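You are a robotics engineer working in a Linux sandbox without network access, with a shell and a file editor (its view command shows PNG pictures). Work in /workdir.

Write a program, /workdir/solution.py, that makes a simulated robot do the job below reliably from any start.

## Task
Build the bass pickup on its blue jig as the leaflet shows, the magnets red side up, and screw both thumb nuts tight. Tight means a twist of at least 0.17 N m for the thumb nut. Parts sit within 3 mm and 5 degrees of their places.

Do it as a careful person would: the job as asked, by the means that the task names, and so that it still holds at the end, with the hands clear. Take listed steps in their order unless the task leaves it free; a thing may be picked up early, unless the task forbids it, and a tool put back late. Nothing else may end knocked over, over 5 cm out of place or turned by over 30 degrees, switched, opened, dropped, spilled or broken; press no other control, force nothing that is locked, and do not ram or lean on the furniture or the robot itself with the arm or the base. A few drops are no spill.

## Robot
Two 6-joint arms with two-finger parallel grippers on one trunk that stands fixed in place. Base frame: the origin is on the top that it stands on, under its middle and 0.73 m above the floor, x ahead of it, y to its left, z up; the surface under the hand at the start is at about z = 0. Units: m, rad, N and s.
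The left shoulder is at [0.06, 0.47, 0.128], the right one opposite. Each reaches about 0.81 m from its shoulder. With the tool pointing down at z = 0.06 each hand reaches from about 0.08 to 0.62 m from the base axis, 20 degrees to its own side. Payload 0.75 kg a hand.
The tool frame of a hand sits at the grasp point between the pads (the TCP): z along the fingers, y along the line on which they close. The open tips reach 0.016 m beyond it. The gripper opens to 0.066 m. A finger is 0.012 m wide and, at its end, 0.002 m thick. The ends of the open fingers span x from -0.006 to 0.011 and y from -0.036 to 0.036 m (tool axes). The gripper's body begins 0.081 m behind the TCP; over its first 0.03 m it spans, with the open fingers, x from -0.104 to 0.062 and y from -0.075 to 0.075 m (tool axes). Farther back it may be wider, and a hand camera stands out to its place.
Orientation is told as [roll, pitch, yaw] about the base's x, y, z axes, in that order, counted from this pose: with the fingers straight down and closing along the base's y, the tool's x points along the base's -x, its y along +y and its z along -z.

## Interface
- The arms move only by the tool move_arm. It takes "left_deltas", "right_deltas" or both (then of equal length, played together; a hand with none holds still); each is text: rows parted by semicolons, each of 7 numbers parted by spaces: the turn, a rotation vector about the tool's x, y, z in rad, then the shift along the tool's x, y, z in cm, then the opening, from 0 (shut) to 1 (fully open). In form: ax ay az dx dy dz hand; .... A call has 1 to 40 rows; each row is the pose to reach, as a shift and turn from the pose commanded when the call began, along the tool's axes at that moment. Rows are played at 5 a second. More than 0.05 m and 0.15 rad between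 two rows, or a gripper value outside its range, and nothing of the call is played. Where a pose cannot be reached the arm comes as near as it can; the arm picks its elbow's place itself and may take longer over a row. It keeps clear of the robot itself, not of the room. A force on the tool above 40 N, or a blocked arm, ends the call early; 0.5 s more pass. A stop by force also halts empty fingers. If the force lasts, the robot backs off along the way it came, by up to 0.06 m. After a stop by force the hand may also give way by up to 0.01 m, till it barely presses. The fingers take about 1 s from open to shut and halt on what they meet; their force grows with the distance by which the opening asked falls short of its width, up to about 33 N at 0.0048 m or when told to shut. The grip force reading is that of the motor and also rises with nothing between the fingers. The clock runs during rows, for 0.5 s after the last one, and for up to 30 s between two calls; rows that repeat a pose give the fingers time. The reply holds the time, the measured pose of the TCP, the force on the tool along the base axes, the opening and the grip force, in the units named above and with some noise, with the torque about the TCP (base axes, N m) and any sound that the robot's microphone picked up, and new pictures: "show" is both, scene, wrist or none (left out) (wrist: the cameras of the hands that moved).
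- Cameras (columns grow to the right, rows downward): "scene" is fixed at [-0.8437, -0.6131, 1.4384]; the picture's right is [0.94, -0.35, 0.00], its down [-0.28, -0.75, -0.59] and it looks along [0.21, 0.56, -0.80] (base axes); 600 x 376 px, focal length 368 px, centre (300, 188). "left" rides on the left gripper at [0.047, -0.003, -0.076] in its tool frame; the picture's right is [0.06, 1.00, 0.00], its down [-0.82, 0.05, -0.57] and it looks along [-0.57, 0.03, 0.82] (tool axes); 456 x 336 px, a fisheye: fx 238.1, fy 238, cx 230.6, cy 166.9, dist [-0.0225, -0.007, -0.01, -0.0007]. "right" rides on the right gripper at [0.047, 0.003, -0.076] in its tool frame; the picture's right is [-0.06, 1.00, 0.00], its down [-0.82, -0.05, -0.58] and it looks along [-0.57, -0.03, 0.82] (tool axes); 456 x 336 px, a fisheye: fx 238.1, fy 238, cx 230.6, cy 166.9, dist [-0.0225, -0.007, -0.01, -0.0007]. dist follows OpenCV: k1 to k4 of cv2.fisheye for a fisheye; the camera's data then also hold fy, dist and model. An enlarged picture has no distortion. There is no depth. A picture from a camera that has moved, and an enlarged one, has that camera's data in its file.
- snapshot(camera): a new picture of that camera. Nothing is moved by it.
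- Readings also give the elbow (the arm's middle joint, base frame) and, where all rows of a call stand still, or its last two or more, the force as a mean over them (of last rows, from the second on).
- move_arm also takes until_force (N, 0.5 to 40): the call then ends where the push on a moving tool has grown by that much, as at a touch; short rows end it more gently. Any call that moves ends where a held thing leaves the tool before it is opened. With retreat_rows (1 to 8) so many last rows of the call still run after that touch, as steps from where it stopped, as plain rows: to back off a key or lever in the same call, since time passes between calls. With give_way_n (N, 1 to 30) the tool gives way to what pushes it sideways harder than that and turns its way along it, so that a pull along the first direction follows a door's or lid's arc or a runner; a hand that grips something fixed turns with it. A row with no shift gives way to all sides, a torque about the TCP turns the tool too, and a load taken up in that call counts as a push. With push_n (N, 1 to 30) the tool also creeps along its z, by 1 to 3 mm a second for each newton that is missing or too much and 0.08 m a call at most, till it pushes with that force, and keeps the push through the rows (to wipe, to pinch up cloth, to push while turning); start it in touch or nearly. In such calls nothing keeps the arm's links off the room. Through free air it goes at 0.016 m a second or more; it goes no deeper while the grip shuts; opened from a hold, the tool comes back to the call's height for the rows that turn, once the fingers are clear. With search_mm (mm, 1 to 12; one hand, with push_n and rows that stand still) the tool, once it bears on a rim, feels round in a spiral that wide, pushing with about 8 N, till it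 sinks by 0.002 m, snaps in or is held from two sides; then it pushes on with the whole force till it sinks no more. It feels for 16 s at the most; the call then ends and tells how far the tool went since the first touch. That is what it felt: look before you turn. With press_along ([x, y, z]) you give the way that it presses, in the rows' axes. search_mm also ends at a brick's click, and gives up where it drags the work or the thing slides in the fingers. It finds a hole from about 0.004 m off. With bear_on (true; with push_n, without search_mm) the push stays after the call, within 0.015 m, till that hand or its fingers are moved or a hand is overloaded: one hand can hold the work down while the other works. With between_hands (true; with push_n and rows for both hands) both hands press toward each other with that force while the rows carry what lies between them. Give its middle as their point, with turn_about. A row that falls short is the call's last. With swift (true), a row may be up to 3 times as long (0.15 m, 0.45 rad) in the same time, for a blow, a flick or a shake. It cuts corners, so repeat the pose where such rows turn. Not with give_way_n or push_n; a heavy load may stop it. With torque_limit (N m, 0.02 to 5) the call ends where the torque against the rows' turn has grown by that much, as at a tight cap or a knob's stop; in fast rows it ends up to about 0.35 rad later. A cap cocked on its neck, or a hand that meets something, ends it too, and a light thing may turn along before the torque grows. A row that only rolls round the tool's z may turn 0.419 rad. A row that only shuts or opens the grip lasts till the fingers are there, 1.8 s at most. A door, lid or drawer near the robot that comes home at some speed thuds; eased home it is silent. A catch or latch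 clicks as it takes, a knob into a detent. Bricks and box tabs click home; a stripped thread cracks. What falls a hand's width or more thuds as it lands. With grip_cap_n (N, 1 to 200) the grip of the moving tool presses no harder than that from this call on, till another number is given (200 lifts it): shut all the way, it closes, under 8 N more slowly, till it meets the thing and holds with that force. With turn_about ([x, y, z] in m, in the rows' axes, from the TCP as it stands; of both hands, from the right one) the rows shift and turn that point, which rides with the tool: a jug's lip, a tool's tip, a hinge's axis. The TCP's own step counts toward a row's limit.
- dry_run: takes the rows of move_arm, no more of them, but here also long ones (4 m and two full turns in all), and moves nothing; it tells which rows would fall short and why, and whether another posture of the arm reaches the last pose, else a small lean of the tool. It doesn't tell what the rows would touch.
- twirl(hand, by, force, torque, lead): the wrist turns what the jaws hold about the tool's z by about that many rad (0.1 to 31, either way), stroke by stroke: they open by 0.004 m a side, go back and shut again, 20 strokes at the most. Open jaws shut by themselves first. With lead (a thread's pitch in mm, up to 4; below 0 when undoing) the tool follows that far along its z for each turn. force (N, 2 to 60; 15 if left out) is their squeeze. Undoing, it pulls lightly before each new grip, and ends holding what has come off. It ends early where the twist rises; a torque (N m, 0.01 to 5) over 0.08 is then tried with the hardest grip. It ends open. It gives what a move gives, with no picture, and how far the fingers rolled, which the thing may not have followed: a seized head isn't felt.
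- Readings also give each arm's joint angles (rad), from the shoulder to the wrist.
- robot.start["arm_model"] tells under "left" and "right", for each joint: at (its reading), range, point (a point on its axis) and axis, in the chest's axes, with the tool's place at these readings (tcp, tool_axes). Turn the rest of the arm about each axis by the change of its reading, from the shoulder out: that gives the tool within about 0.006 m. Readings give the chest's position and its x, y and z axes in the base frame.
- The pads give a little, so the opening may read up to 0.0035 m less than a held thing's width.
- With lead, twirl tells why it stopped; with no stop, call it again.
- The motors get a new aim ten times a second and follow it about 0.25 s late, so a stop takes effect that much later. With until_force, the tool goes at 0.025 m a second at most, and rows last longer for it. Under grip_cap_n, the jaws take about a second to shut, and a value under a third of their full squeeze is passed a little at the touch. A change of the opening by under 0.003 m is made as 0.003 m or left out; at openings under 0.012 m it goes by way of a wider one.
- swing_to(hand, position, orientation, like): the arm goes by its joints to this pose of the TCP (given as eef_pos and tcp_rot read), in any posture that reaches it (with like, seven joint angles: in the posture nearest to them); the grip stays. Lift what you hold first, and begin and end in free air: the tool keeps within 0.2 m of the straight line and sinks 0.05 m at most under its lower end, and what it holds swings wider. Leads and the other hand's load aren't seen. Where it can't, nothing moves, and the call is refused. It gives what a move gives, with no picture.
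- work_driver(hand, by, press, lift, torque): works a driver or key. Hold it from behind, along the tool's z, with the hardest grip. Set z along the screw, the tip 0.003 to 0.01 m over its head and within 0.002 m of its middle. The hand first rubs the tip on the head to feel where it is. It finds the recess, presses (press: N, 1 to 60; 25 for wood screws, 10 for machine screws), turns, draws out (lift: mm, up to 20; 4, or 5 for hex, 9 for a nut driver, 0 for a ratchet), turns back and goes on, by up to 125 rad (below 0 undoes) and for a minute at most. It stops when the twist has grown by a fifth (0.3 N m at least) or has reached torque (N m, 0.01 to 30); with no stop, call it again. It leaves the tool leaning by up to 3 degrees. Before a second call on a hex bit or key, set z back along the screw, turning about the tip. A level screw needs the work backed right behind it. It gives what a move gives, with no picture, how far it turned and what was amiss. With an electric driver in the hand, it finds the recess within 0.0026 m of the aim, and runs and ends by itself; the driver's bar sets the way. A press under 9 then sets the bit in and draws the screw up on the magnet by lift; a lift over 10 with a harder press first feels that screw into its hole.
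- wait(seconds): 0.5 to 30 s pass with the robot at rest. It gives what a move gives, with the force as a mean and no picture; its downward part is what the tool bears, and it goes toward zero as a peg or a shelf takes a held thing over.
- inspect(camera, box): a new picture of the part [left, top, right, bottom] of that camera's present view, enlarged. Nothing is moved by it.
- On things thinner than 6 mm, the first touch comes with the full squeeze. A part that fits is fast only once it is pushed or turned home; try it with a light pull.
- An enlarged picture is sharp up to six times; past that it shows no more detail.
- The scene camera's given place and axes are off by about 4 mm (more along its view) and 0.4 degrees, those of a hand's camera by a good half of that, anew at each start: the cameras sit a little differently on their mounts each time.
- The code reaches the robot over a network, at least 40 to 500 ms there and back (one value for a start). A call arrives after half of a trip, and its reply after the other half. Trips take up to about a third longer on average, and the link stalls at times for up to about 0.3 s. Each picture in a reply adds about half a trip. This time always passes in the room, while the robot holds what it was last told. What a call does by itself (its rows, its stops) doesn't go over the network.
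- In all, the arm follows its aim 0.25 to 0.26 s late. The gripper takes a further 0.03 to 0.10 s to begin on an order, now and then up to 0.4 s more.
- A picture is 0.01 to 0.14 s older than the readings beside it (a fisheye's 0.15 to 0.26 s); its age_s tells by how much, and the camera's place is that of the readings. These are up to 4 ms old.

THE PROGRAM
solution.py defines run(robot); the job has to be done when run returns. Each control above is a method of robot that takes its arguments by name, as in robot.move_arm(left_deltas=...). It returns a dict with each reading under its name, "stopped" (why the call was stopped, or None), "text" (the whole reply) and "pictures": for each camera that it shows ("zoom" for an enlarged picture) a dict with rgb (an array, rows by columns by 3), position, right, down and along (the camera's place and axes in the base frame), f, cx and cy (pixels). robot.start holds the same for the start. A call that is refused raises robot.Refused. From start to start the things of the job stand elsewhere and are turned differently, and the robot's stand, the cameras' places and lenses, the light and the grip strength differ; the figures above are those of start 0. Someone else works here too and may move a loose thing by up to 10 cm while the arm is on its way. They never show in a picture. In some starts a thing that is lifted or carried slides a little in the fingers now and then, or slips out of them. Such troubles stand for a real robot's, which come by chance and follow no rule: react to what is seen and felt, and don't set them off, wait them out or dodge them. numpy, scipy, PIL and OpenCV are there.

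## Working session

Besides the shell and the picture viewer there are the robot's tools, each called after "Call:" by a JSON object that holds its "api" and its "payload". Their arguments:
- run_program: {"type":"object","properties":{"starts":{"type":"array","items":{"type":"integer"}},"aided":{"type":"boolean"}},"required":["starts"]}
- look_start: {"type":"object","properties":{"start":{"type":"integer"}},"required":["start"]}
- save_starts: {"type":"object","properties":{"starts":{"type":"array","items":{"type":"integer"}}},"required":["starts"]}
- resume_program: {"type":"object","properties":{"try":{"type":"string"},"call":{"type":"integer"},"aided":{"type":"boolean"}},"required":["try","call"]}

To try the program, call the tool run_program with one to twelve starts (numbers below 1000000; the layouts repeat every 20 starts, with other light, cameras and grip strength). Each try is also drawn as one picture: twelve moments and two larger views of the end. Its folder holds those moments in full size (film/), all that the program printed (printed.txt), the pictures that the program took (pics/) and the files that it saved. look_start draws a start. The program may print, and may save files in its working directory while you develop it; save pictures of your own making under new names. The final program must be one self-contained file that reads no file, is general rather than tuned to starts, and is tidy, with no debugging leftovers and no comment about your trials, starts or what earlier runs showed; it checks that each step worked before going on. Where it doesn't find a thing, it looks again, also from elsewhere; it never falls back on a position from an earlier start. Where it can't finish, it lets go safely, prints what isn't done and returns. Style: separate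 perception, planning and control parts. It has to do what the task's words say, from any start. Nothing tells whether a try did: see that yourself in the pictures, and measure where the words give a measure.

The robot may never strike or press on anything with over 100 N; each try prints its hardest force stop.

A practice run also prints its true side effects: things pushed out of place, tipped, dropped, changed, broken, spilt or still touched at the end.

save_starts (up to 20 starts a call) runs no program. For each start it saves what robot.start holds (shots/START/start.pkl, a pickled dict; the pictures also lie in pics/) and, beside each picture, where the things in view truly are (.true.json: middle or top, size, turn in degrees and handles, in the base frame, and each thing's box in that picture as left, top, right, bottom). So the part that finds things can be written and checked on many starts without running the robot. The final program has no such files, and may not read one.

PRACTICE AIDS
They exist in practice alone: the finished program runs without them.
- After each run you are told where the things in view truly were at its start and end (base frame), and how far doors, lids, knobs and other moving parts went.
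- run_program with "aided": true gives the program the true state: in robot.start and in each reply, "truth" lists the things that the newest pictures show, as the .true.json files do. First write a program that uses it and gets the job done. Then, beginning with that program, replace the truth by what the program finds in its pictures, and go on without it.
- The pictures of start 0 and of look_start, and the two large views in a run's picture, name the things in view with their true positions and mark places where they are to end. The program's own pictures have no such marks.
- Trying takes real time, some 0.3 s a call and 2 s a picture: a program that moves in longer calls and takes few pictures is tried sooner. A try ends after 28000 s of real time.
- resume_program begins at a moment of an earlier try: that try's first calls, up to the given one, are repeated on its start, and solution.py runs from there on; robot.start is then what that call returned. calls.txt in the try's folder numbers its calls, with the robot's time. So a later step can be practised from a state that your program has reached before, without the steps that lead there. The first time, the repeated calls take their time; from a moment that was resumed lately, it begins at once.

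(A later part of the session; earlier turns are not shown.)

```bash
cd /workdir; cat src/40_plan*
```

```text
# ======================================================================================
# Planning
# ======================================================================================

STANDOFF = 30 * MM      # how far the hand stays back from a part to look at it
LIFT = 20 * MM          # how far a part rises straight before the arm swings
HOVER = 9 * MM          # how high a part is held over its guide for the first look
LET_GO = 5 * MM         # by how much the fingers open to let go


class Bench:
    """What stands where: the jig, other fixed things, loose parts and parts already built in."""

    def __init__(self):
        self.jig = None
        self.board = None       # where the jig stood at first: the board and the leaflet are known from there
        self.fixed, self.loose, self.built = [], [], []
        self.free_spots = []

    def stack(self, jig=None, but=()):
        """The jig and the parts on it, but for those in the given seats (None: the jig)."""
        jig = self.jig if jig is None else jig
        return [Thing(JIG, jig) if seat is None else Thing(seat.shape, jig @ seat.offset)
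                for seat in [None] + self.built if seat not in but and jig is not None]

    def things(self, but=None):
        return self.stack() + self.fixed + [thing for thing in self.loose if thing is not but]

    def ground(self, points):
        """Height of the board or table under the points; beside the board, other things may lie."""
        along, back, _ = carry(inverse(self.board), points).T
        return np.where(np.abs(along) > 0.40, 0.07, np.where(back > -0.151, BOARD_TOP, 0.0))

    def headroom(self, thing):
        """The gap to the ground, the leaflet's stand behind the jig and the robot's trunk."""
        points = carry(thing.pose, thing.shape.skin)
        if self.board is None:
            return points[:, 2].min() - JIG_TOP
        along, back, _ = carry(inverse(self.board), points).T
        leaflet = np.maximum(0.85 * (0.19 + 0.63 * (points[:, 2] - BOARD_TOP) - back), np.abs(along) - 0.22)
        return min((points[:, 2] - self.ground(points)).min(), leaflet.min(), points[:, 0].min() - 0.03)

    def elbowroom(self, thing, but=None):
        return min([clearance(thing, other) for other in self.things(but)], default=1.0)

    def room(self, thing, but=None):
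        return min(self.headroom(thing), self.elbowroom(thing, but))

    def altitude(self, shape, m):
        corners = carry(m, shape.corners)
        return (corners[:, 2] - self.ground(corners)).min()

    def admits(self, thing, slack=0.0):
        """Whether a thing could be at its pose, given the cameras' error.

        It may stick up from a built part's holes or hang on a stud; a pole piece does not get under what lies on the rests.
        """
        top = thing.shape.highest(thing.pose) - (7 if thing.shape is POLE else 2) * MM
        holed = [seat for seat in self.built if seat.shape is not thing.shape and seat.shape.highest(self.jig @ seat.offset) < top]
        others = [Thing(JIG_BLOCK, self.jig)] + self.stack(but=holed + [None]) + self.fixed + self.loose
        places = [thing] + [Thing(POLE, raised(thing.pose, REST_HEIGHT))] * (thing.shape is POLE)
        return (self.headroom(Thing(thing.shape, shift(x=-8 * MM) @ thing.pose)) > -7 * MM
                and carry(inverse(self.board), thing.middle)[1] < 0.186
                and all(clearance(place, other) > -2.5 * MM - slack for place in places for other in others))

    def floats(self, thing, but=None):
        """Whether neither the ground, nor a wooden rest, nor a known thing bears the thing up."""
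        rest = REST_HEIGHT * (thing.shape in (PLATE, FRAME, MAGNET))
        return self.altitude(thing.shape, thing.pose) > rest + 4 * MM and self.elbowroom(thing, but) > 3 * MM

    def place_jig(self, m):
        """Stands the jig on the board at about this pose, its y axis away from the robot."""
        self.jig = raised(level(m if m[0, 1] > 0 else m @ rot_z(np.pi)), JIG_TOP - m[2, 3])
        self.board = self.jig if self.board is None else self.board

    def grounded(self, shape, m):
        """The pose m, standing on the ground if it is within the cameras' error of it."""
        height = self.altitude(shape, m)
        return raised(m, -height) if -5 * MM < height < 3.5 * MM else m

    def lift_for(self, part):
        """How far a part has to rise to be free of what it touches."""
        tops = [other.shape.highest(other.pose) for other in self.things(part) if clearance(part, other) < 3 * MM]
        return max([LIFT] + [top + 5 * MM - part.shape.lowest(part.pose) for top in tops])

    def safe_height(self):
        return max([thing.shape.highest(thing.pose) for thing in self.things()], default=0.1) + 15 * MM


@dataclass(eq=False)
class Grasp:
    """The tool's pose in a part's frame, and the part's width between the fingers."""
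    tool: np.ndarray
    width: float
    cost: float


def pinches(across, width, point, reach, cost=0.0, offset=FINGERTIP[0], leans=range(0, 360, 9)):
    """Grasps whose fingers reach past a point in a part (all in mm). They close along the part's y axis,
    turned about its x axis by the angle across."""
    closing, down = carry(rot_x(across * DEG), [(0, 1, 0), (0, 0, -1)])
    grasps = []
    for sign, lean in itertools.product((1, -1), leans):
        along = carry(turn(closing * lean * DEG), down)
        axes = np.c_[np.cross(sign * closing, along), sign * closing, along]
        tool = pose(axes, np.array(point) * MM) @ shift(-offset, 0, reach * MM - FINGERTIP[2])
        grasps.append(Grasp(tool, width * MM, cost))
    return grasps


ASLANT, FROM_BELOW = range(-45, 46, 9), range(153, 208, 9)
TWIRLING_GRASP = pinches(0, 23.6, (0, 0, -4.75), 3.25, offset=0, leans=[0])[0]

# For a plate with an edge on the board or the jig: the fingertips have to bear on that.
SKIMMING_GRASPS = [grasp for x in (0, 22, 42) for grasp in pinches(0, 50, (x, 0, 0), 0.6, 6 + x / 10, leans=[0])]

# Grasps that a part is built in with.
GRASPS = {
    PLATE: [grasp for x in (0, 22, 42) for grasp in pinches(0, 50, (x, 0, 0), 3.5, x / 10, leans=ASLANT)] + SKIMMING_GRASPS,
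    FRAME: [grasp for x in (0, 22, 42) for z, reach, cost in ((-4, 2.5, 0), (-3, 1, 1))
            for grasp in pinches(0, 50, (x, 0, z), reach, cost + x / 10, leans=ASLANT)],
    MAGNET: pinches(0, 8, (0, 0, -2), 2.2, leans=ASLANT) + pinches(0, 8, (11, 0, -1.5), 1.5, 2.5, leans=ASLANT),
    COIL: pinches(0, 22, (0, 0, -6), 4, leans=ASLANT) + pinches(0, 22, (0, 0, -0.75), 1.9, 1, leans=(0, -9, 9)),
    POLE: pinches(0, 9.5, (0, 0, -4.5), 3.5, leans=ASLANT) + pinches(0, 9.5, (0, 0, -6), 1.8, 1, leans=range(-54, 55, 6)),
    COVER: [grasp for x in (0, 28) for grasp in pinches(0, 50.8, (x, 0, -6), 5, x / 10, leans=ASLANT)],
    NUT: [TWIRLING_GRASP],
}

# Further grasps, which only serve to turn a part over or to bring it out into the open.
MAKESHIFTS = {
    MAGNET: (pinches(0, 8, (10, 0, -4), 1.5, 1) + pinches(90, 8, (10, 0, -4), 1.5, 1)
             + [replace(grasp, tool=rot_z(90 * DEG) @ grasp.tool) for grasp in pinches(0, 34, (0, 0, -4), -0.8)]),
    COIL: (pinches(0, 22, (27, 0, -7), 4, 1.5) + pinches(90, 14, (19, 0, -7), 3, 1.5)
           + pinches(0, 22, (0, 0, -7), 4, 1.5, leans=FROM_BELOW)
           + pinches(90, 14, (0, 5, -7), 3, 2, leans=FROM_BELOW) + pinches(90, 14, (0, -5, -7), 3, 2, leans=ASLANT)
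           + [grasp for across in (10, -10) for grasp in pinches(across, 23.5, (0, 0, -7), 3, 3, leans=(-9, 0, 9, 171, 180, 189))]
           + [grasp for across in (33, -33, 42, -42) for grasp in pinches(across, 26, (0, 0, -7), 3, 4, leans=ASLANT)]),
    POLE: pinches(0, 9.5, (0, 0, -6), 1.8, 1, leans=range(60, 91, 6)) + pinches(0, 9.5, (0, 0, -6), 1.8, 1, leans=range(-90, -59, 6)),
    COVER: pinches(0, 50.8, (0, 0, -8), 3, 1) + pinches(0, 50.8, (30, 0, -8), 3, 1.5),
    NUT: pinches(0, 23.6, (0, 0, -4.75), 3.25, 0.3) + pinches(0, 23.6, (0, 0, -6), 0.5, 1.5),
}


@dataclass
class Stance:
    """A part's pose when it is taken or let go, the fingers' opening there, and how far it then sinks."""
    cost: float
    pose: np.ndarray
    opening: float
    drop: float = 0.0


@dataclass
class Move:
    """A way to carry a part: to a seat, or (without one) to a spot where it can be taken anew."""
    cost: float
    linkage: Linkage
    grasp: Grasp
    pick: Stance
    place: Stance
    seat: Seat = None


def awkwardness(linkage, tools):
    """A cost for leaning the hand and stretching the arm, for each of the tool poses."""
    lean = np.arccos(np.clip(-tools[:, 2, 2], -1, 1))
    wrists = tools[:, :3, 3] - (linkage.hand + LIFT) * tools[:, :3, 2] - linkage.shoulder
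    stretch = np.linalg.norm(wrists, axis=1) / (linkage.upper + linkage.fore)
    swing = np.abs(np.arctan2(wrists[:, 1], wrists[:, 0]))
    cost = (lean / 0.5) ** 2 + (tools[:, 2, 1] / 0.4) ** 2 + (np.maximum(stretch - 0.95, 0) / 0.04) ** 2
    return np.where((lean < 64 * DEG) & (stretch < 1) & (swing < linkage.MOST_SWING + 0.08), cost, np.inf)


def turns_needed(shape, m):
    """How many quarter turns between the fingers it takes to bring a part upright."""
    along, _, up = m[2, :3]
    if (abs(up) if shape.two_faced else up) > 0.7:
        return 0
    return 1 if (up > -0.7 if shape.is_round or shape is MAGNET else abs(along) > 0.7) else 2


def next_lies(shape, m):
    """The attitudes to put a part down in, on its way to upright."""
    if turns_needed(shape, m) < 2:
        return rolls(0)
    return rolls(90, -90) if shape is MAGNET else pitches(90, -90)


class Planner:
    """Chooses the arm, the grasp and the postures for each move."""

    THINKING_TIME = 12.0

    def __init__(self, bench, linkages):
        self.bench, self.linkages = bench, linkages
        self.random = np.random.default_rng(0)
        self.unrest = 0.0       # grows with failures, so that other ways get tried
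        self.blocked = []       # poses that the fingers could not get to, for something unknown in their way
        self.deadline = 0.0

    def plan(self, part, seat):
        """The part's move to its seat; failing that, to a spot where it is nearer to upright, or just has more room."""
        self.deadline = time.process_time() + self.THINKING_TIME
        return (self._to_seat(part, part.pose, seat)
                or self._to_spot(part, seat, next_lies(part.shape, part.pose))
                or self._to_spot(part, seat, [pose(part.shape.twins(part.pose)[0, :3, :3])]))

    def _cheapest(self, bounds, evaluate, patience):
        """Evaluates options in the order of their least possible cost, till no better one is likely."""
        outcomes = []
        for index in np.argsort(bounds):
            least = min((outcome.cost for outcome in outcomes), default=np.inf)
            if bounds[index] >= least - 0.05 or len(outcomes) == patience or time.process_time() > self.deadline:
                break
            outcomes += filter(None, [evaluate(index, bounds[index])])
        return min(outcomes, key=lambda outcome: outcome.cost, default=None)

    def _to_seat(self, part, m, seat, patience=5):
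        goals = seat.shape.twins(self.bench.jig @ seat.offset)
        move = self._best_move(part, m, GRASPS[part.shape], goals, 0.0, partial(self._over_seat, part, seat), patience)
        return move and replace(move, seat=seat)

    def _to_spot(self, part, seat, lies):
        shape = part.shape
        grasps = GRASPS[shape] + MAKESHIFTS.get(shape, [])
        spots = [spot for spot in self.bench.free_spots if self.bench.elbowroom(Thing(POLE, shift(*spot, 37 * MM)), part) > 18 * MM]

        def stands(places, attitudes):
            return np.array([self._standing(shape, spot, yaw, lie)
                             for spot in places for yaw in np.arange(12) * 30 * DEG for lie in attitudes])

        def has_sequel(m):
            if turns_needed(shape, m) == 0:
                return self._to_seat(part, m, seat, 1)
            goals = stands([carry(m, shape.middle)[:2]], next_lies(shape, m))
            return self._best_move(part, m, grasps, goals, 0.0, partial(self._over_spot, part, lambda m: True), 1)

        if not spots:
            return None
        goals = stands(spots, lies)
        costs = 4 * np.linalg.norm(goals[:, :2, 3] - carry(self.bench.jig, (0, -0.08, 0))[:2], axis=1)
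        return self._best_move(part, part.pose, grasps, goals, costs, partial(self._over_spot, part, has_sequel), 1)

    def _standing(self, shape, spot, yaw, lie):
        m = shift(*spot) @ rot_z(yaw) @ lie @ shift(*-shape.middle)
        return raised(m, BOARD_TOP - shape.lowest(m))

    def _best_move(self, part, m, grasps, goals, goal_costs, over_goal, patience):
        starts = part.shape.twins(m)
        ways = [(linkage, grasp, self._stirred(awkwardness(linkage, starts @ grasp.tool)),
                 self._stirred(awkwardness(linkage, goals @ grasp.tool) + goal_costs))
                for linkage in self.linkages for grasp in grasps]

        def evaluate(index, bound):
            linkage, grasp, picks, places = ways[index]
            pick = self._cheapest(picks, lambda k, cost: self._over_part(part, linkage, grasp, starts[k], cost), 2 * patience)
            place = pick and self._cheapest(places, lambda k, cost: over_goal(linkage, grasp, goals[k], cost), patience)
            return place and Move(bound - picks.min() - places.min() + pick.cost + place.cost, linkage, grasp, pick, place)

        bounds = np.array([grasp.cost + picks.min() + places.min() for _, grasp, picks, places in ways])
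        return self._cheapest(self._stirred(bounds), evaluate, patience)

    def _stirred(self, costs):
        return costs + self.random.uniform(0, 0.02 + self.unrest, len(costs))

    def _reaches(self, linkage, tool, rise, part=None):
        """Whether the hand can be at this pose, draw back from it and rise from it, with some play."""
        for m in (tool @ shift(z=-STANDOFF - 5 * MM), raised(tool, rise + 5 * MM), tool):
            q = linkage.joints_for(m)
            if q is None or (np.abs(q - linkage.limits.mean(axis=1)) > np.ptp(linkage.limits, axis=1) / 2 - linkage.PLAY).any():
                return False
        return self.bench.room(Thing(HAND, tool), part) > 8 * MM

    def _finger_room(self, tool, widths, part=None):
        return min(self.bench.elbowroom(Thing(fingers(width), tool), part) for width in widths)

    def _over_part(self, part, linkage, grasp, m, cost):
        tool = m @ grasp.tool
        if self.bench.headroom(Thing(fingers(grasp.width + 8 * MM), tool)) < (-2 if grasp in SKIMMING_GRASPS else 0.2) * MM:
            return None
        cost += 4 * sum(gap(tool @ shift(*FINGERTIP), other @ shift(*FINGERTIP)) < 9 * MM and abs(tool[:3, 1] @ other[:3, 1]) > 0.94
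                        for other in self.blocked)
        if not self._reaches(linkage, tool, LIFT, part):
            return None
        stances = []
        for margin in (7 * MM, 4.5 * MM, 2.5 * MM):
            opening = grasp.width + 2 * margin
            room = self._finger_room(tool, (grasp.width, opening), part)
            if room > 0.5 * MM:
                stances.append(Stance(cost + (7 * MM - margin) / (5 * MM) + max(0, 4 * MM - room) / (2 * MM), m, opening))
            if room > 4 * MM:
                break
        return min(stances, key=lambda stance: stance.cost, default=None)

    def _over_seat(self, part, seat, linkage, grasp, m, cost):
        tool = m @ grasp.tool
        if not self._reaches(linkage, tool, seat.entry + HOVER, part):
            return None
        drop = 0.0
        while drop <= seat.entry - seat.catch:
            lack = 0.5 * MM - self._finger_room(raised(tool, drop), (grasp.width, grasp.width + LET_GO), part)
            if lack <= 0:
                wide = grasp.width + 2.4 * LET_GO
                roomy = self._finger_room(raised(tool, drop), [wide], part) > 0.4 * MM
                return Stance(cost + 0.5 * drop / seat.entry, m, wide if roomy else grasp.width + LET_GO, drop)
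            drop += max(lack, 0.2 * MM)
        return None

    def _over_spot(self, part, has_sequel, linkage, grasp, m, cost):
        tool, opening = m @ grasp.tool, grasp.width + 2 * LET_GO
        hand, there = Thing(fingers(opening), tool), Thing(part.shape, m)
        fits = (self.bench.headroom(hand) > 0.5 * MM and self.bench.elbowroom(there, part) > 12 * MM
                and self._reaches(linkage, tool, LIFT, part) and self.bench.elbowroom(hand, part) > 5 * MM)
        return Stance(cost, m, opening) if fits and has_sequel(m) else None

    def viewpoint(self, linkage, target, distance, yaw, pitch=0.0, row=130):
        """A posture that shows the target on this row of the picture; the hand leans if it has to."""
        slope = (row - 167) / 238
        axes = rot_z(yaw) @ rot_y(pitch) @ pose(TOOL_DOWN)
        tool = shift(*-carry(axes @ linkage.true_mount(), distance * np.array([0, np.sin(slope), np.cos(slope)]))) @ axes
        inward = unit((linkage.shoulder - target) * (1, 1, 0))
        for lean, way in itertools.product(np.arange(0, 0.7, 0.12), (inward, (1, 0, 0), -inward)):
            m = shift(*target) @ turn(lean * np.cross(UP, way)) @ tool
            q = linkage.joints_for(m)
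            if q is not None and min(self.bench.room(Thing(shape, m)) for shape in (HAND, fingers(0.066))) > 12 * MM:
                return q
        return None

    def route(self, linkage, start, end, load=None):
        """Postures from start to end that keep the hand and its load above everything."""
        bodies = [Thing(HAND, np.eye(4)), Thing(fingers(0.066 if load is None else 0.05), np.eye(4))] + [load] * bool(load)
        height = self.bench.safe_height()

        def lack(q):
            placed = [Thing(body.shape, linkage.true_tool(q) @ body.pose) for body in bodies]
            return max(height - min(thing.shape.lowest(thing.pose) for thing in placed), 10 * MM - self.bench.headroom(placed[0]))

        def lifted(q):
            for _ in range(4):
                missing = min(lack(q), 0.08)
                if missing < 2 * MM:
                    break
                upright = linkage.joints_for(raised(linkage.true_tool(q), missing))
                q = q - np.eye(6)[1] * missing / 0.5 if upright is None else upright
            return q

        if np.abs(end - start).max() < 0.08:
            return [end]
        count = 2 + int(np.abs(end - start).max() / 0.25)
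        return [lifted(q) for q in np.linspace(lifted(start), lifted(end), count)] + [end]
```

```bash
cd /workdir; cat src/70_job.py
```

```text
# ======================================================================================
# The job
# ======================================================================================

class Fitting:
    """A held part on its way into its seat. Heights count from where it is to sit."""

    ABOVE = 3 * MM      # how high over its guide the part is lined up

    def __init__(self, arm, scout, move):
        self.arm, self.scout, self.move, self.seat = arm, scout, move, move.seat
        self.jig = scout.bench.jig
        self.offset = inverse(self.jig) @ move.place.pose
        self.aside = self.seat.aside if move.place.drop else 0.0
        self.leeway = 1.2 * MM      # how far off its guide a part may be dropped; it grows with each try

    def look(self, *spans):
        """Measures the part and its seat, more widely while one is unclear; tells whether the seat showed."""
        for span in spans:
            jig, self.arm.load = self.scout.sight_fit(self.arm, self.seat, self.jig, span)
            self.jig = jig.pose
            if min(jig.score, self.arm.load.score) > Scout.SURE:
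                break
        return jig.score > Scout.CLEAR

    def tool_at(self, height, aside=0.0):
        return self.jig @ shift(0, aside, height) @ self.offset @ inverse(self.arm.load.pose)

    def part_on_jig(self):
        return inverse(self.jig) @ self.arm.tool @ self.arm.load.pose

    def height(self):
        return self.part_on_jig()[2, 3] - self.offset[2, 3]

    def feet(self):
        """The points that enter first, in the part's frame."""
        shape = self.seat.shape
        half = 0.0 if shape.is_round else 0.85 * shape.corners[:, 0].max()
        return np.array([(x, 0, 0) for x in (-half, half)]) + shape.middle + self.offset[2, :3] * (shape.lowest(np.eye(4)) - shape.middle[2])

    def miss(self):
        """How far the part's worse end is beside its guide."""
        return np.hypot(*(carry(self.part_on_jig(), self.feet()) - carry(self.offset, self.feet()))[:, :2].T).max()

    def lowest_height(self):
        """The height at which the part is home or the fingers can follow no farther."""
        planned = self.move.place.drop + (self.offset @ self.move.grasp.tool)[2, 3]
        return max(self.seat.thread, planned - (self.offset @ inverse(self.arm.load.pose))[2, 3])

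    def is_down(self):
        say("  in", self.height() * 1e3, self.lowest_height() * 1e3, self.miss() * 1e3)  # dev
        return self.height() < self.lowest_height() + 1.5 * MM

    def end_heights(self):
        return (carry(self.part_on_jig(), self.feet()) - carry(self.offset, self.feet()))[:, 2]

    def has_entered(self):
        """Whether both of the part's ends are in their guides."""
        return self.end_heights().max() < self.seat.entry - 2 * MM

    def sits(self):
        """Whether the lowered part is in its guide: not beside it, and not hung up by one end."""
        if self.seat.shape.is_round:
            return self.miss() < 7.5 * MM
        self.look(5 * MM)
        say("  sits", self.miss() * 1e3, self.end_heights() * 1e3, self.part_on_jig()[2, 0] / DEG)  # dev
        return self.miss() < 3.5 * MM and abs(self.part_on_jig()[2, 0]) < 4.5 * DEG

    def line_up(self):
        """Brings the part just above its guide, so that the shoulder alone can lower it in; tells whether it is there."""
        arm, entry = self.arm, self.seat.entry
        if self.end_heights().min() < entry - 1 * MM:
            arm.straight(raised(arm.tool, entry + self.ABOVE - self.end_heights().min()), 5 * MM)
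        arm.straight(self.tool_at(entry + self.ABOVE + 1 * MM, self.aside), 5 * MM, free=self.height() > entry)
        self.look(1.5 * MM, 5 * MM)
        q = arm.linkage.joints_for(self.tool_at(entry))
        if q is not None:
            above = arm.linkage.true_tool(q + arm.shoulder_turn(self.ABOVE))
            foot = carry(arm.load.pose, self.feet().mean(axis=0))
            arm.settle(above, foot, 0.7 * MM, 1.8 * MM, 0.45 * MM / self.seat.shape.radius, 7)
        return self.miss() < (1.3 if self.aside else 2.0) * MM and self.height() < entry + self.ABOVE + 4 * MM

    def lower(self):
        """Lowers the part, feeling for the way where it is held up; tells whether it went in."""
        arm = self.arm
        arm.dip(self.height() - max(self.lowest_height() - 2 * MM, self.seat.entry - 5 * MM))
        for _ in range(6):
            before = self.height()
            if not self.is_down():
                arm.straight(raised(arm.tool, -min(12 * MM, before - self.lowest_height() + 5 * MM)), 4 * MM)
            if not self.is_down() and self.height() > before - 7 * MM:
                arm.feel_in(-self.jig[:3, 2], 3 * MM, 5)
                if not self.is_down():
                    self.look(5 * MM)
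                    if not self.has_entered() or self.height() > before - 1 * MM:
                        return False
            if self.is_down():
                return self.sits()
        return False

    def lower_beside(self):
        """Lowers the part till a finger almost touches its neighbour; tells whether it will drop in from there."""
        for _ in range(3):
            excess = self.height() - self.lowest_height()
            if abs(excess) > 0.9 * MM:
                self.arm.dip(excess)
        self.look(1.5 * MM, 5 * MM)
        self.leeway += 0.08 * MM
        return self.is_down() and self.height() > self.lowest_height() - 2.5 * MM and self.miss() < self.leeway

    def set_in(self):
        """One try at getting the part into its guide."""
        return self.line_up() and (self.lower_beside() if self.aside else self.lower())

    def let_go(self):
        if self.aside:
            self.arm.let_go(self.move.grasp.width + 3 * MM, pressing=False)
        else:
            self.arm.let_go(self.move.place.opening)


class Screwing:
    """A thumb nut on its stud, run down in long strokes of the wrist and tightened in short ones."""

    OPENING = 36 * MM
    DEPTH = 8 * MM      # how far the fingers reach down the nut's head
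    SNUG = 0.08         # N m
    # Torque limit (N m) and pace (rad a row) of the tightening strokes. Fingers that slip pass on more at a higher pace.
    STROKES = ((0.24, 0.2), (0.24, 0.2), (0.24, 0.25), (0.24, 0.3), (0.22, 0.3), (0.21, 0.35), (0.2, 0.4), (0.19, 0.4))

    def __init__(self, crew, scout, fitting):
        self.crew, self.scout, self.arm = crew, scout, fitting.arm
        self.seat_height = carry(fitting.jig, fitting.seat.offset[:3, 3])[2]
        self.nut = level(fitting.jig @ shift(z=fitting.seat.thread) @ fitting.seat.offset)
        self.arm.load = None
        self.found = self.snug = self.tight = False
        self.posture = None

    def screw_down(self):
        """Takes the nut as far as it goes; on a second call the hand first comes back to it."""
        if self.posture is not None:
            self.crew.travel(self.arm, self.posture, self.OPENING)
        self.snug = self.snug or self._run_down()
        self.tight = self.snug and self._tighten()
        self.arm.let_go(self.OPENING)
        self.posture = self.arm.q

    def _take_hold(self, roll_back, offset):
        """Lets go, turns the hand back and grips the nut anew, so far off the wrist's axis."""
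        arm = self.arm
        (arm.let_go if arm.tool[2, 2] > -np.cos(7 * DEG) else arm.relax)(self.OPENING)
        arm.roll(-roll_back, 0.4)
        for _ in range(3):
            self.nut = self.scout.sight_nut(arm, self.nut)
            target = (shift(*self.nut[:3, 3]) @ rot_z(heading(arm.tool) + np.pi) @ pose(TOOL_DOWN)
                      @ shift(-offset, 0, self.DEPTH - FINGERTIP[2]))
            if gap(arm.tool, target) > 10 * MM:
                arm.straight(raised(target, self.DEPTH + 5 * MM), 7 * MM, free=True)
                arm.straight(target, 5 * MM, free=True)
                continue
            arm.settle(target, FINGERTIP, 0.9 * MM, 1.1 * MM, 0.2, 4)
            arm.grip(0)
            self.found = arm.holds(TWIRLING_GRASP.width)
            if self.found:
                break
            arm.grip(self.OPENING)
        return self.found

    def _run_down(self):
        """Turns the nut till it bears on the cover; where it binds early, it is turned back first."""
        arm = self.arm
        for _ in range(14):
            if not self._take_hold(2 * np.pi, 0.4 * MM):
                return False
            if not arm.roll(2 * np.pi, 0.35, torque_limit=self.SNUG):
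                stopped_by_torque = arm.met_torque()
                arm.ease()
                if stopped_by_torque and self.nut[2, 3] - self.seat_height < 3 * MM:
                    return True
                arm.roll(-np.pi, 0.35)
        return False

    def _tighten(self):
        """Twists the nut, held near the middle of the pads, till the wrist has met the torque twice."""
        arm, met = self.arm, 0
        for limit, pace in self.STROKES:
            if met == 2 or not self._take_hold(1.1, 2.3 * MM):
                break
            q0 = arm.q[5]  # dev
            arm.roll(0.9, pace, torque_limit=limit)
            say("  TWIST", limit, arm.met_torque(), (arm.q[5] - q0) / DEG, arm.reply[arm.side + "_wrist_torque"][2], arm.reply[arm.side + "_grip_force"], nut_yaws())  # dev
            met += arm.met_torque()
            arm.ease()
        return met > 0


class Builder:
    """Fills the seats in the leaflet's order, checking each step and trying anew where one fails."""

    ATTEMPTS = 14       # moves and searches for one seat
    MOST_ATTEMPTS = 45  # and for all of them

    def __init__(self, robot):
        self.crew = Crew(robot)
        self.bench, self.planner = self.crew.bench, self.crew.planner
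        self.scout = Scout(self.crew)
        self.move = None
        self.screwings = []

    def prepare(self):
        self.scout.calibrate()
        self.scout.survey([FRAME, COVER, PLATE, COIL, MAGNET, NUT, POLE])

    def empty_seats(self):
        return [seat for seat in SEATS if seat not in self.bench.built]

    def assemble(self):
        attempts = Counter()
        while self.empty_seats():
            seat = self.empty_seats()[0]
            checkpoint(self)  # dev
            if attempts[seat] == self.ATTEMPTS or attempts.total() == self.MOST_ATTEMPTS:
                raise Failure("the %s did not go in" % seat.shape.name)
            self.planner.unrest = 0.1 * attempts[seat]
            attempts[seat] += 1
            try:
                self._work_on(seat)
            except Exception as trouble:    # a refused call or a fit gone wrong is one more failed attempt
                print("A step for the %s failed: %r" % (seat.shape.name, trouble))
                say(_tb.format_exc())  # dev
            self._empty_hands()
            wanted = {seat.shape for seat in self.empty_seats()}
            self.bench.loose = [part for part in self.bench.loose if part.shape in wanted]

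    def retighten(self):
        """Goes over the nuts again, since tightening the second one eases the first."""
        for screwing in self.screwings:
            if screwing is self.screwings[0] or not screwing.tight:
                screwing.screw_down()
        if not all(screwing.tight for screwing in self.screwings):
            raise Failure("a thumb nut could not be shown to be tight")

    def finish(self):
        self._empty_hands()
        for arm in self.crew.arms.values():
            self.crew.park(arm)

    def _work_on(self, seat):
        """Moves a part into the seat or nearer to it; where none can be taken, looks again."""
        parts = self.scout.candidates(seat.shape)
        for part in parts:
            self.move = move = self.planner.plan(part, seat)
            if move:
                say("MOVE", seat.shape.name, SEATS.index(seat), part.middle * 1e3, describe(self, move))  # dev
                arm = self.crew.arms[move.linkage]
                if self._pick(arm, part):
                    return self._build_in(arm) if move.seat else self._set_down(arm, move.place)
                return None
        say("  NO PLAN", [(part.middle * 1e3, tilt(part.pose) / DEG) for part in parts])  # dev
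        return self.scout.look_again(parts[0]) if parts else None

    # ---- taking and putting down ----

    def _pick(self, arm, part):
        """Looks at the part from close by, takes it and lifts it."""
        shape, grasp, pick = part.shape, self.move.grasp, self.move.pick
        if not self.crew.travel(arm, arm.linkage.joints_for(pick.pose @ grasp.tool @ shift(z=-STANDOFF)), pick.opening):
            return False
        found = self.scout.sight_part(arm, part, pick.pose)
        if found is None:
            self.scout.look_again(part)
            return False
        part.pose, part.score = self.bench.grounded(shape, found.pose), found.score
        change = difference(pick.pose, part.pose)
        if np.linalg.norm(change[:3]) > 6 * MM or np.linalg.norm(change[3:]) > 8 * DEG:
            return False
        if not self._close_on(arm, found.pose @ grasp.tool, 0.1 if shape.is_round else 0.02):
            self.scout.doubt(part)
            return False
        self.bench.loose.remove(part)
        arm.load = Thing(shape, inverse(grasp.tool))
        arm.straight(raised(arm.tool, self.bench.lift_for(part)), 7 * MM)
        return self._still_holds(arm)

    def _close_on(self, arm, target, yaw_tolerance):
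        """Takes the fingers to the target and shuts them; they draw back unless they hold the part."""
        skimming = self.move.grasp in SKIMMING_GRASPS
        target = raised(target, 2 * MM * skimming)
        above = target @ shift(z=-7 * MM)
        if arm.straight(above, free=True):
            arm.settle(above, FINGERTIP, 1.2 * MM, 2 * MM, yaw_tolerance, 4)
        if not arm.is_pressing() and arm.straight(target, 5 * MM):
            arm.settle(target, FINGERTIP, 0.9 * MM, 0.7 * MM, yaw_tolerance, 5)
        if gap(arm.tool @ shift(*FINGERTIP), target @ shift(*FINGERTIP)) > 2.5 * MM:
            self.planner.blocked += [target] * arm.is_pressing()
        else:
            if skimming:
                arm.dip(4.5 * MM)
            arm.grip(0)
            say("  gripped", arm.width * 1e3, arm.reply[arm.side + "_grip_force"], difference(target, arm.tool) * 1e3)  # dev
            if arm.holds(self.move.grasp.width):
                return True
            arm.grip(self.move.pick.opening)
        arm.straight(target @ shift(z=-STANDOFF))
        return False

    def _still_holds(self, arm):
        """Whether the part is still in the hand; if not, it is looked for below."""
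        if arm.holds(self.move.grasp.width):
            return True
        say("  LOST", arm.width * 1e3)  # dev
        shape, arm.load = arm.load.shape, None
        self.scout.search_around(shape, carry(arm.tool, FINGERTIP), 0.11, self.bench.safe_height())
        return False

    def _carry(self, arm, tool):
        for _ in range(3):
            arrived = self.crew.travel(arm, arm.linkage.joints_for(tool))
            if not self._still_holds(arm):
                return False
            if arrived:
                break
        return True

    def _set_down(self, arm, stance):
        """Stands the held part on the bench."""
        shape = arm.load.shape
        if not self._carry(arm, raised(stance.pose @ self.move.grasp.tool, 12 * MM)):
            return
        view = arm.look_at(carry(arm.tool @ arm.load.pose, shape.corners), 8 * MM)
        held = self.scout.sight_held(view, arm.load, 5 * MM, []).pose
        show(view, self.scout.last_held)  # dev
        above = raised(stance.pose @ inverse(held), 4 * MM)
        arm.straight(above, 5 * MM, free=True)
        arm.settle(above, held[:3, 3], 3 * MM, 1.5 * MM, 0.1, 3)
        for _ in range(4):
            height = arm.tool[2, 3]
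            arm.dip(2.5 * MM)
            if height - arm.tool[2, 3] < 1.2 * MM and shape.lowest(arm.tool @ held) < shape.lowest(stance.pose) + 2.5 * MM:
                break
        say("  set down", (arm.tool @ held)[:3, 3] * 1e3, stance.pose[:3, 3] * 1e3)  # dev
        self.bench.loose.append(Thing(shape, self.bench.grounded(shape, shape.squared(arm.tool @ held))))
        arm.let_go(stance.opening)

    def _empty_hands(self):
        """Puts a part that is still held back where it was taken."""
        for arm in self.crew.arms.values():
            if arm.load:
                arm.straight(raised(arm.tool, self.bench.lift_for(Thing(arm.load.shape, arm.tool @ arm.load.pose))), 5 * MM)
                self._set_down(arm, self.move.pick)

    # ---- building in ----

    def _build_in(self, arm):
        """Carries the held part to its seat, sets it in and checks that it sits there."""
        seat, fitting = self.move.seat, Fitting(arm, self.scout, self.move)
        for searched in (False, True):
            if not self._carry(arm, fitting.tool_at(seat.entry + HOVER, fitting.aside)):
                return
            if fitting.look(5 * MM, 10 * MM) or searched:
                break
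            self.scout.find_jig(arm)
            fitting.jig = self.bench.jig
        for _ in range(12 if fitting.aside else 7):
            went_in = fitting.set_in()
            if not self._still_holds(arm):
                return
            if went_in:
                self.bench.place_jig(fitting.jig)
                self.bench.built.append(seat)
                return self._screw_on(fitting) if seat.thread else self._leave_in(fitting)

    def _leave_in(self, fitting):
        """Lets the part go and checks it; after the last of its kind, checks them all."""
        fitting.let_go()
        kind = [seat for seat in SEATS if seat.shape is fitting.seat.shape]
        complete = all(seat in self.bench.built for seat in kind)
        self.scout.check(fitting.arm, kind if complete else [fitting.seat], fitting.jig)

    def _screw_on(self, fitting):
        screwing = Screwing(self.crew, self.scout, fitting)
        screwing.screw_down()
        if screwing.found or screwing.snug:
            self.screwings.append(screwing)
        else:
            self.bench.built.remove(fitting.seat)
            self.scout.search_around(NUT, screwing.nut[:3, 3], 0.09, self.bench.safe_height())


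def run(robot):
    builder = Builder(robot)
    try:
        builder.prepare()
        builder.assemble()
        builder.retighten()
    except (Failure, robot.Refused) as trouble:
        print("Not finished: %s. Not built in: %s." % (trouble, ", ".join(seat.shape.name for seat in builder.empty_seats()) or "nothing"))
    builder.finish()
```

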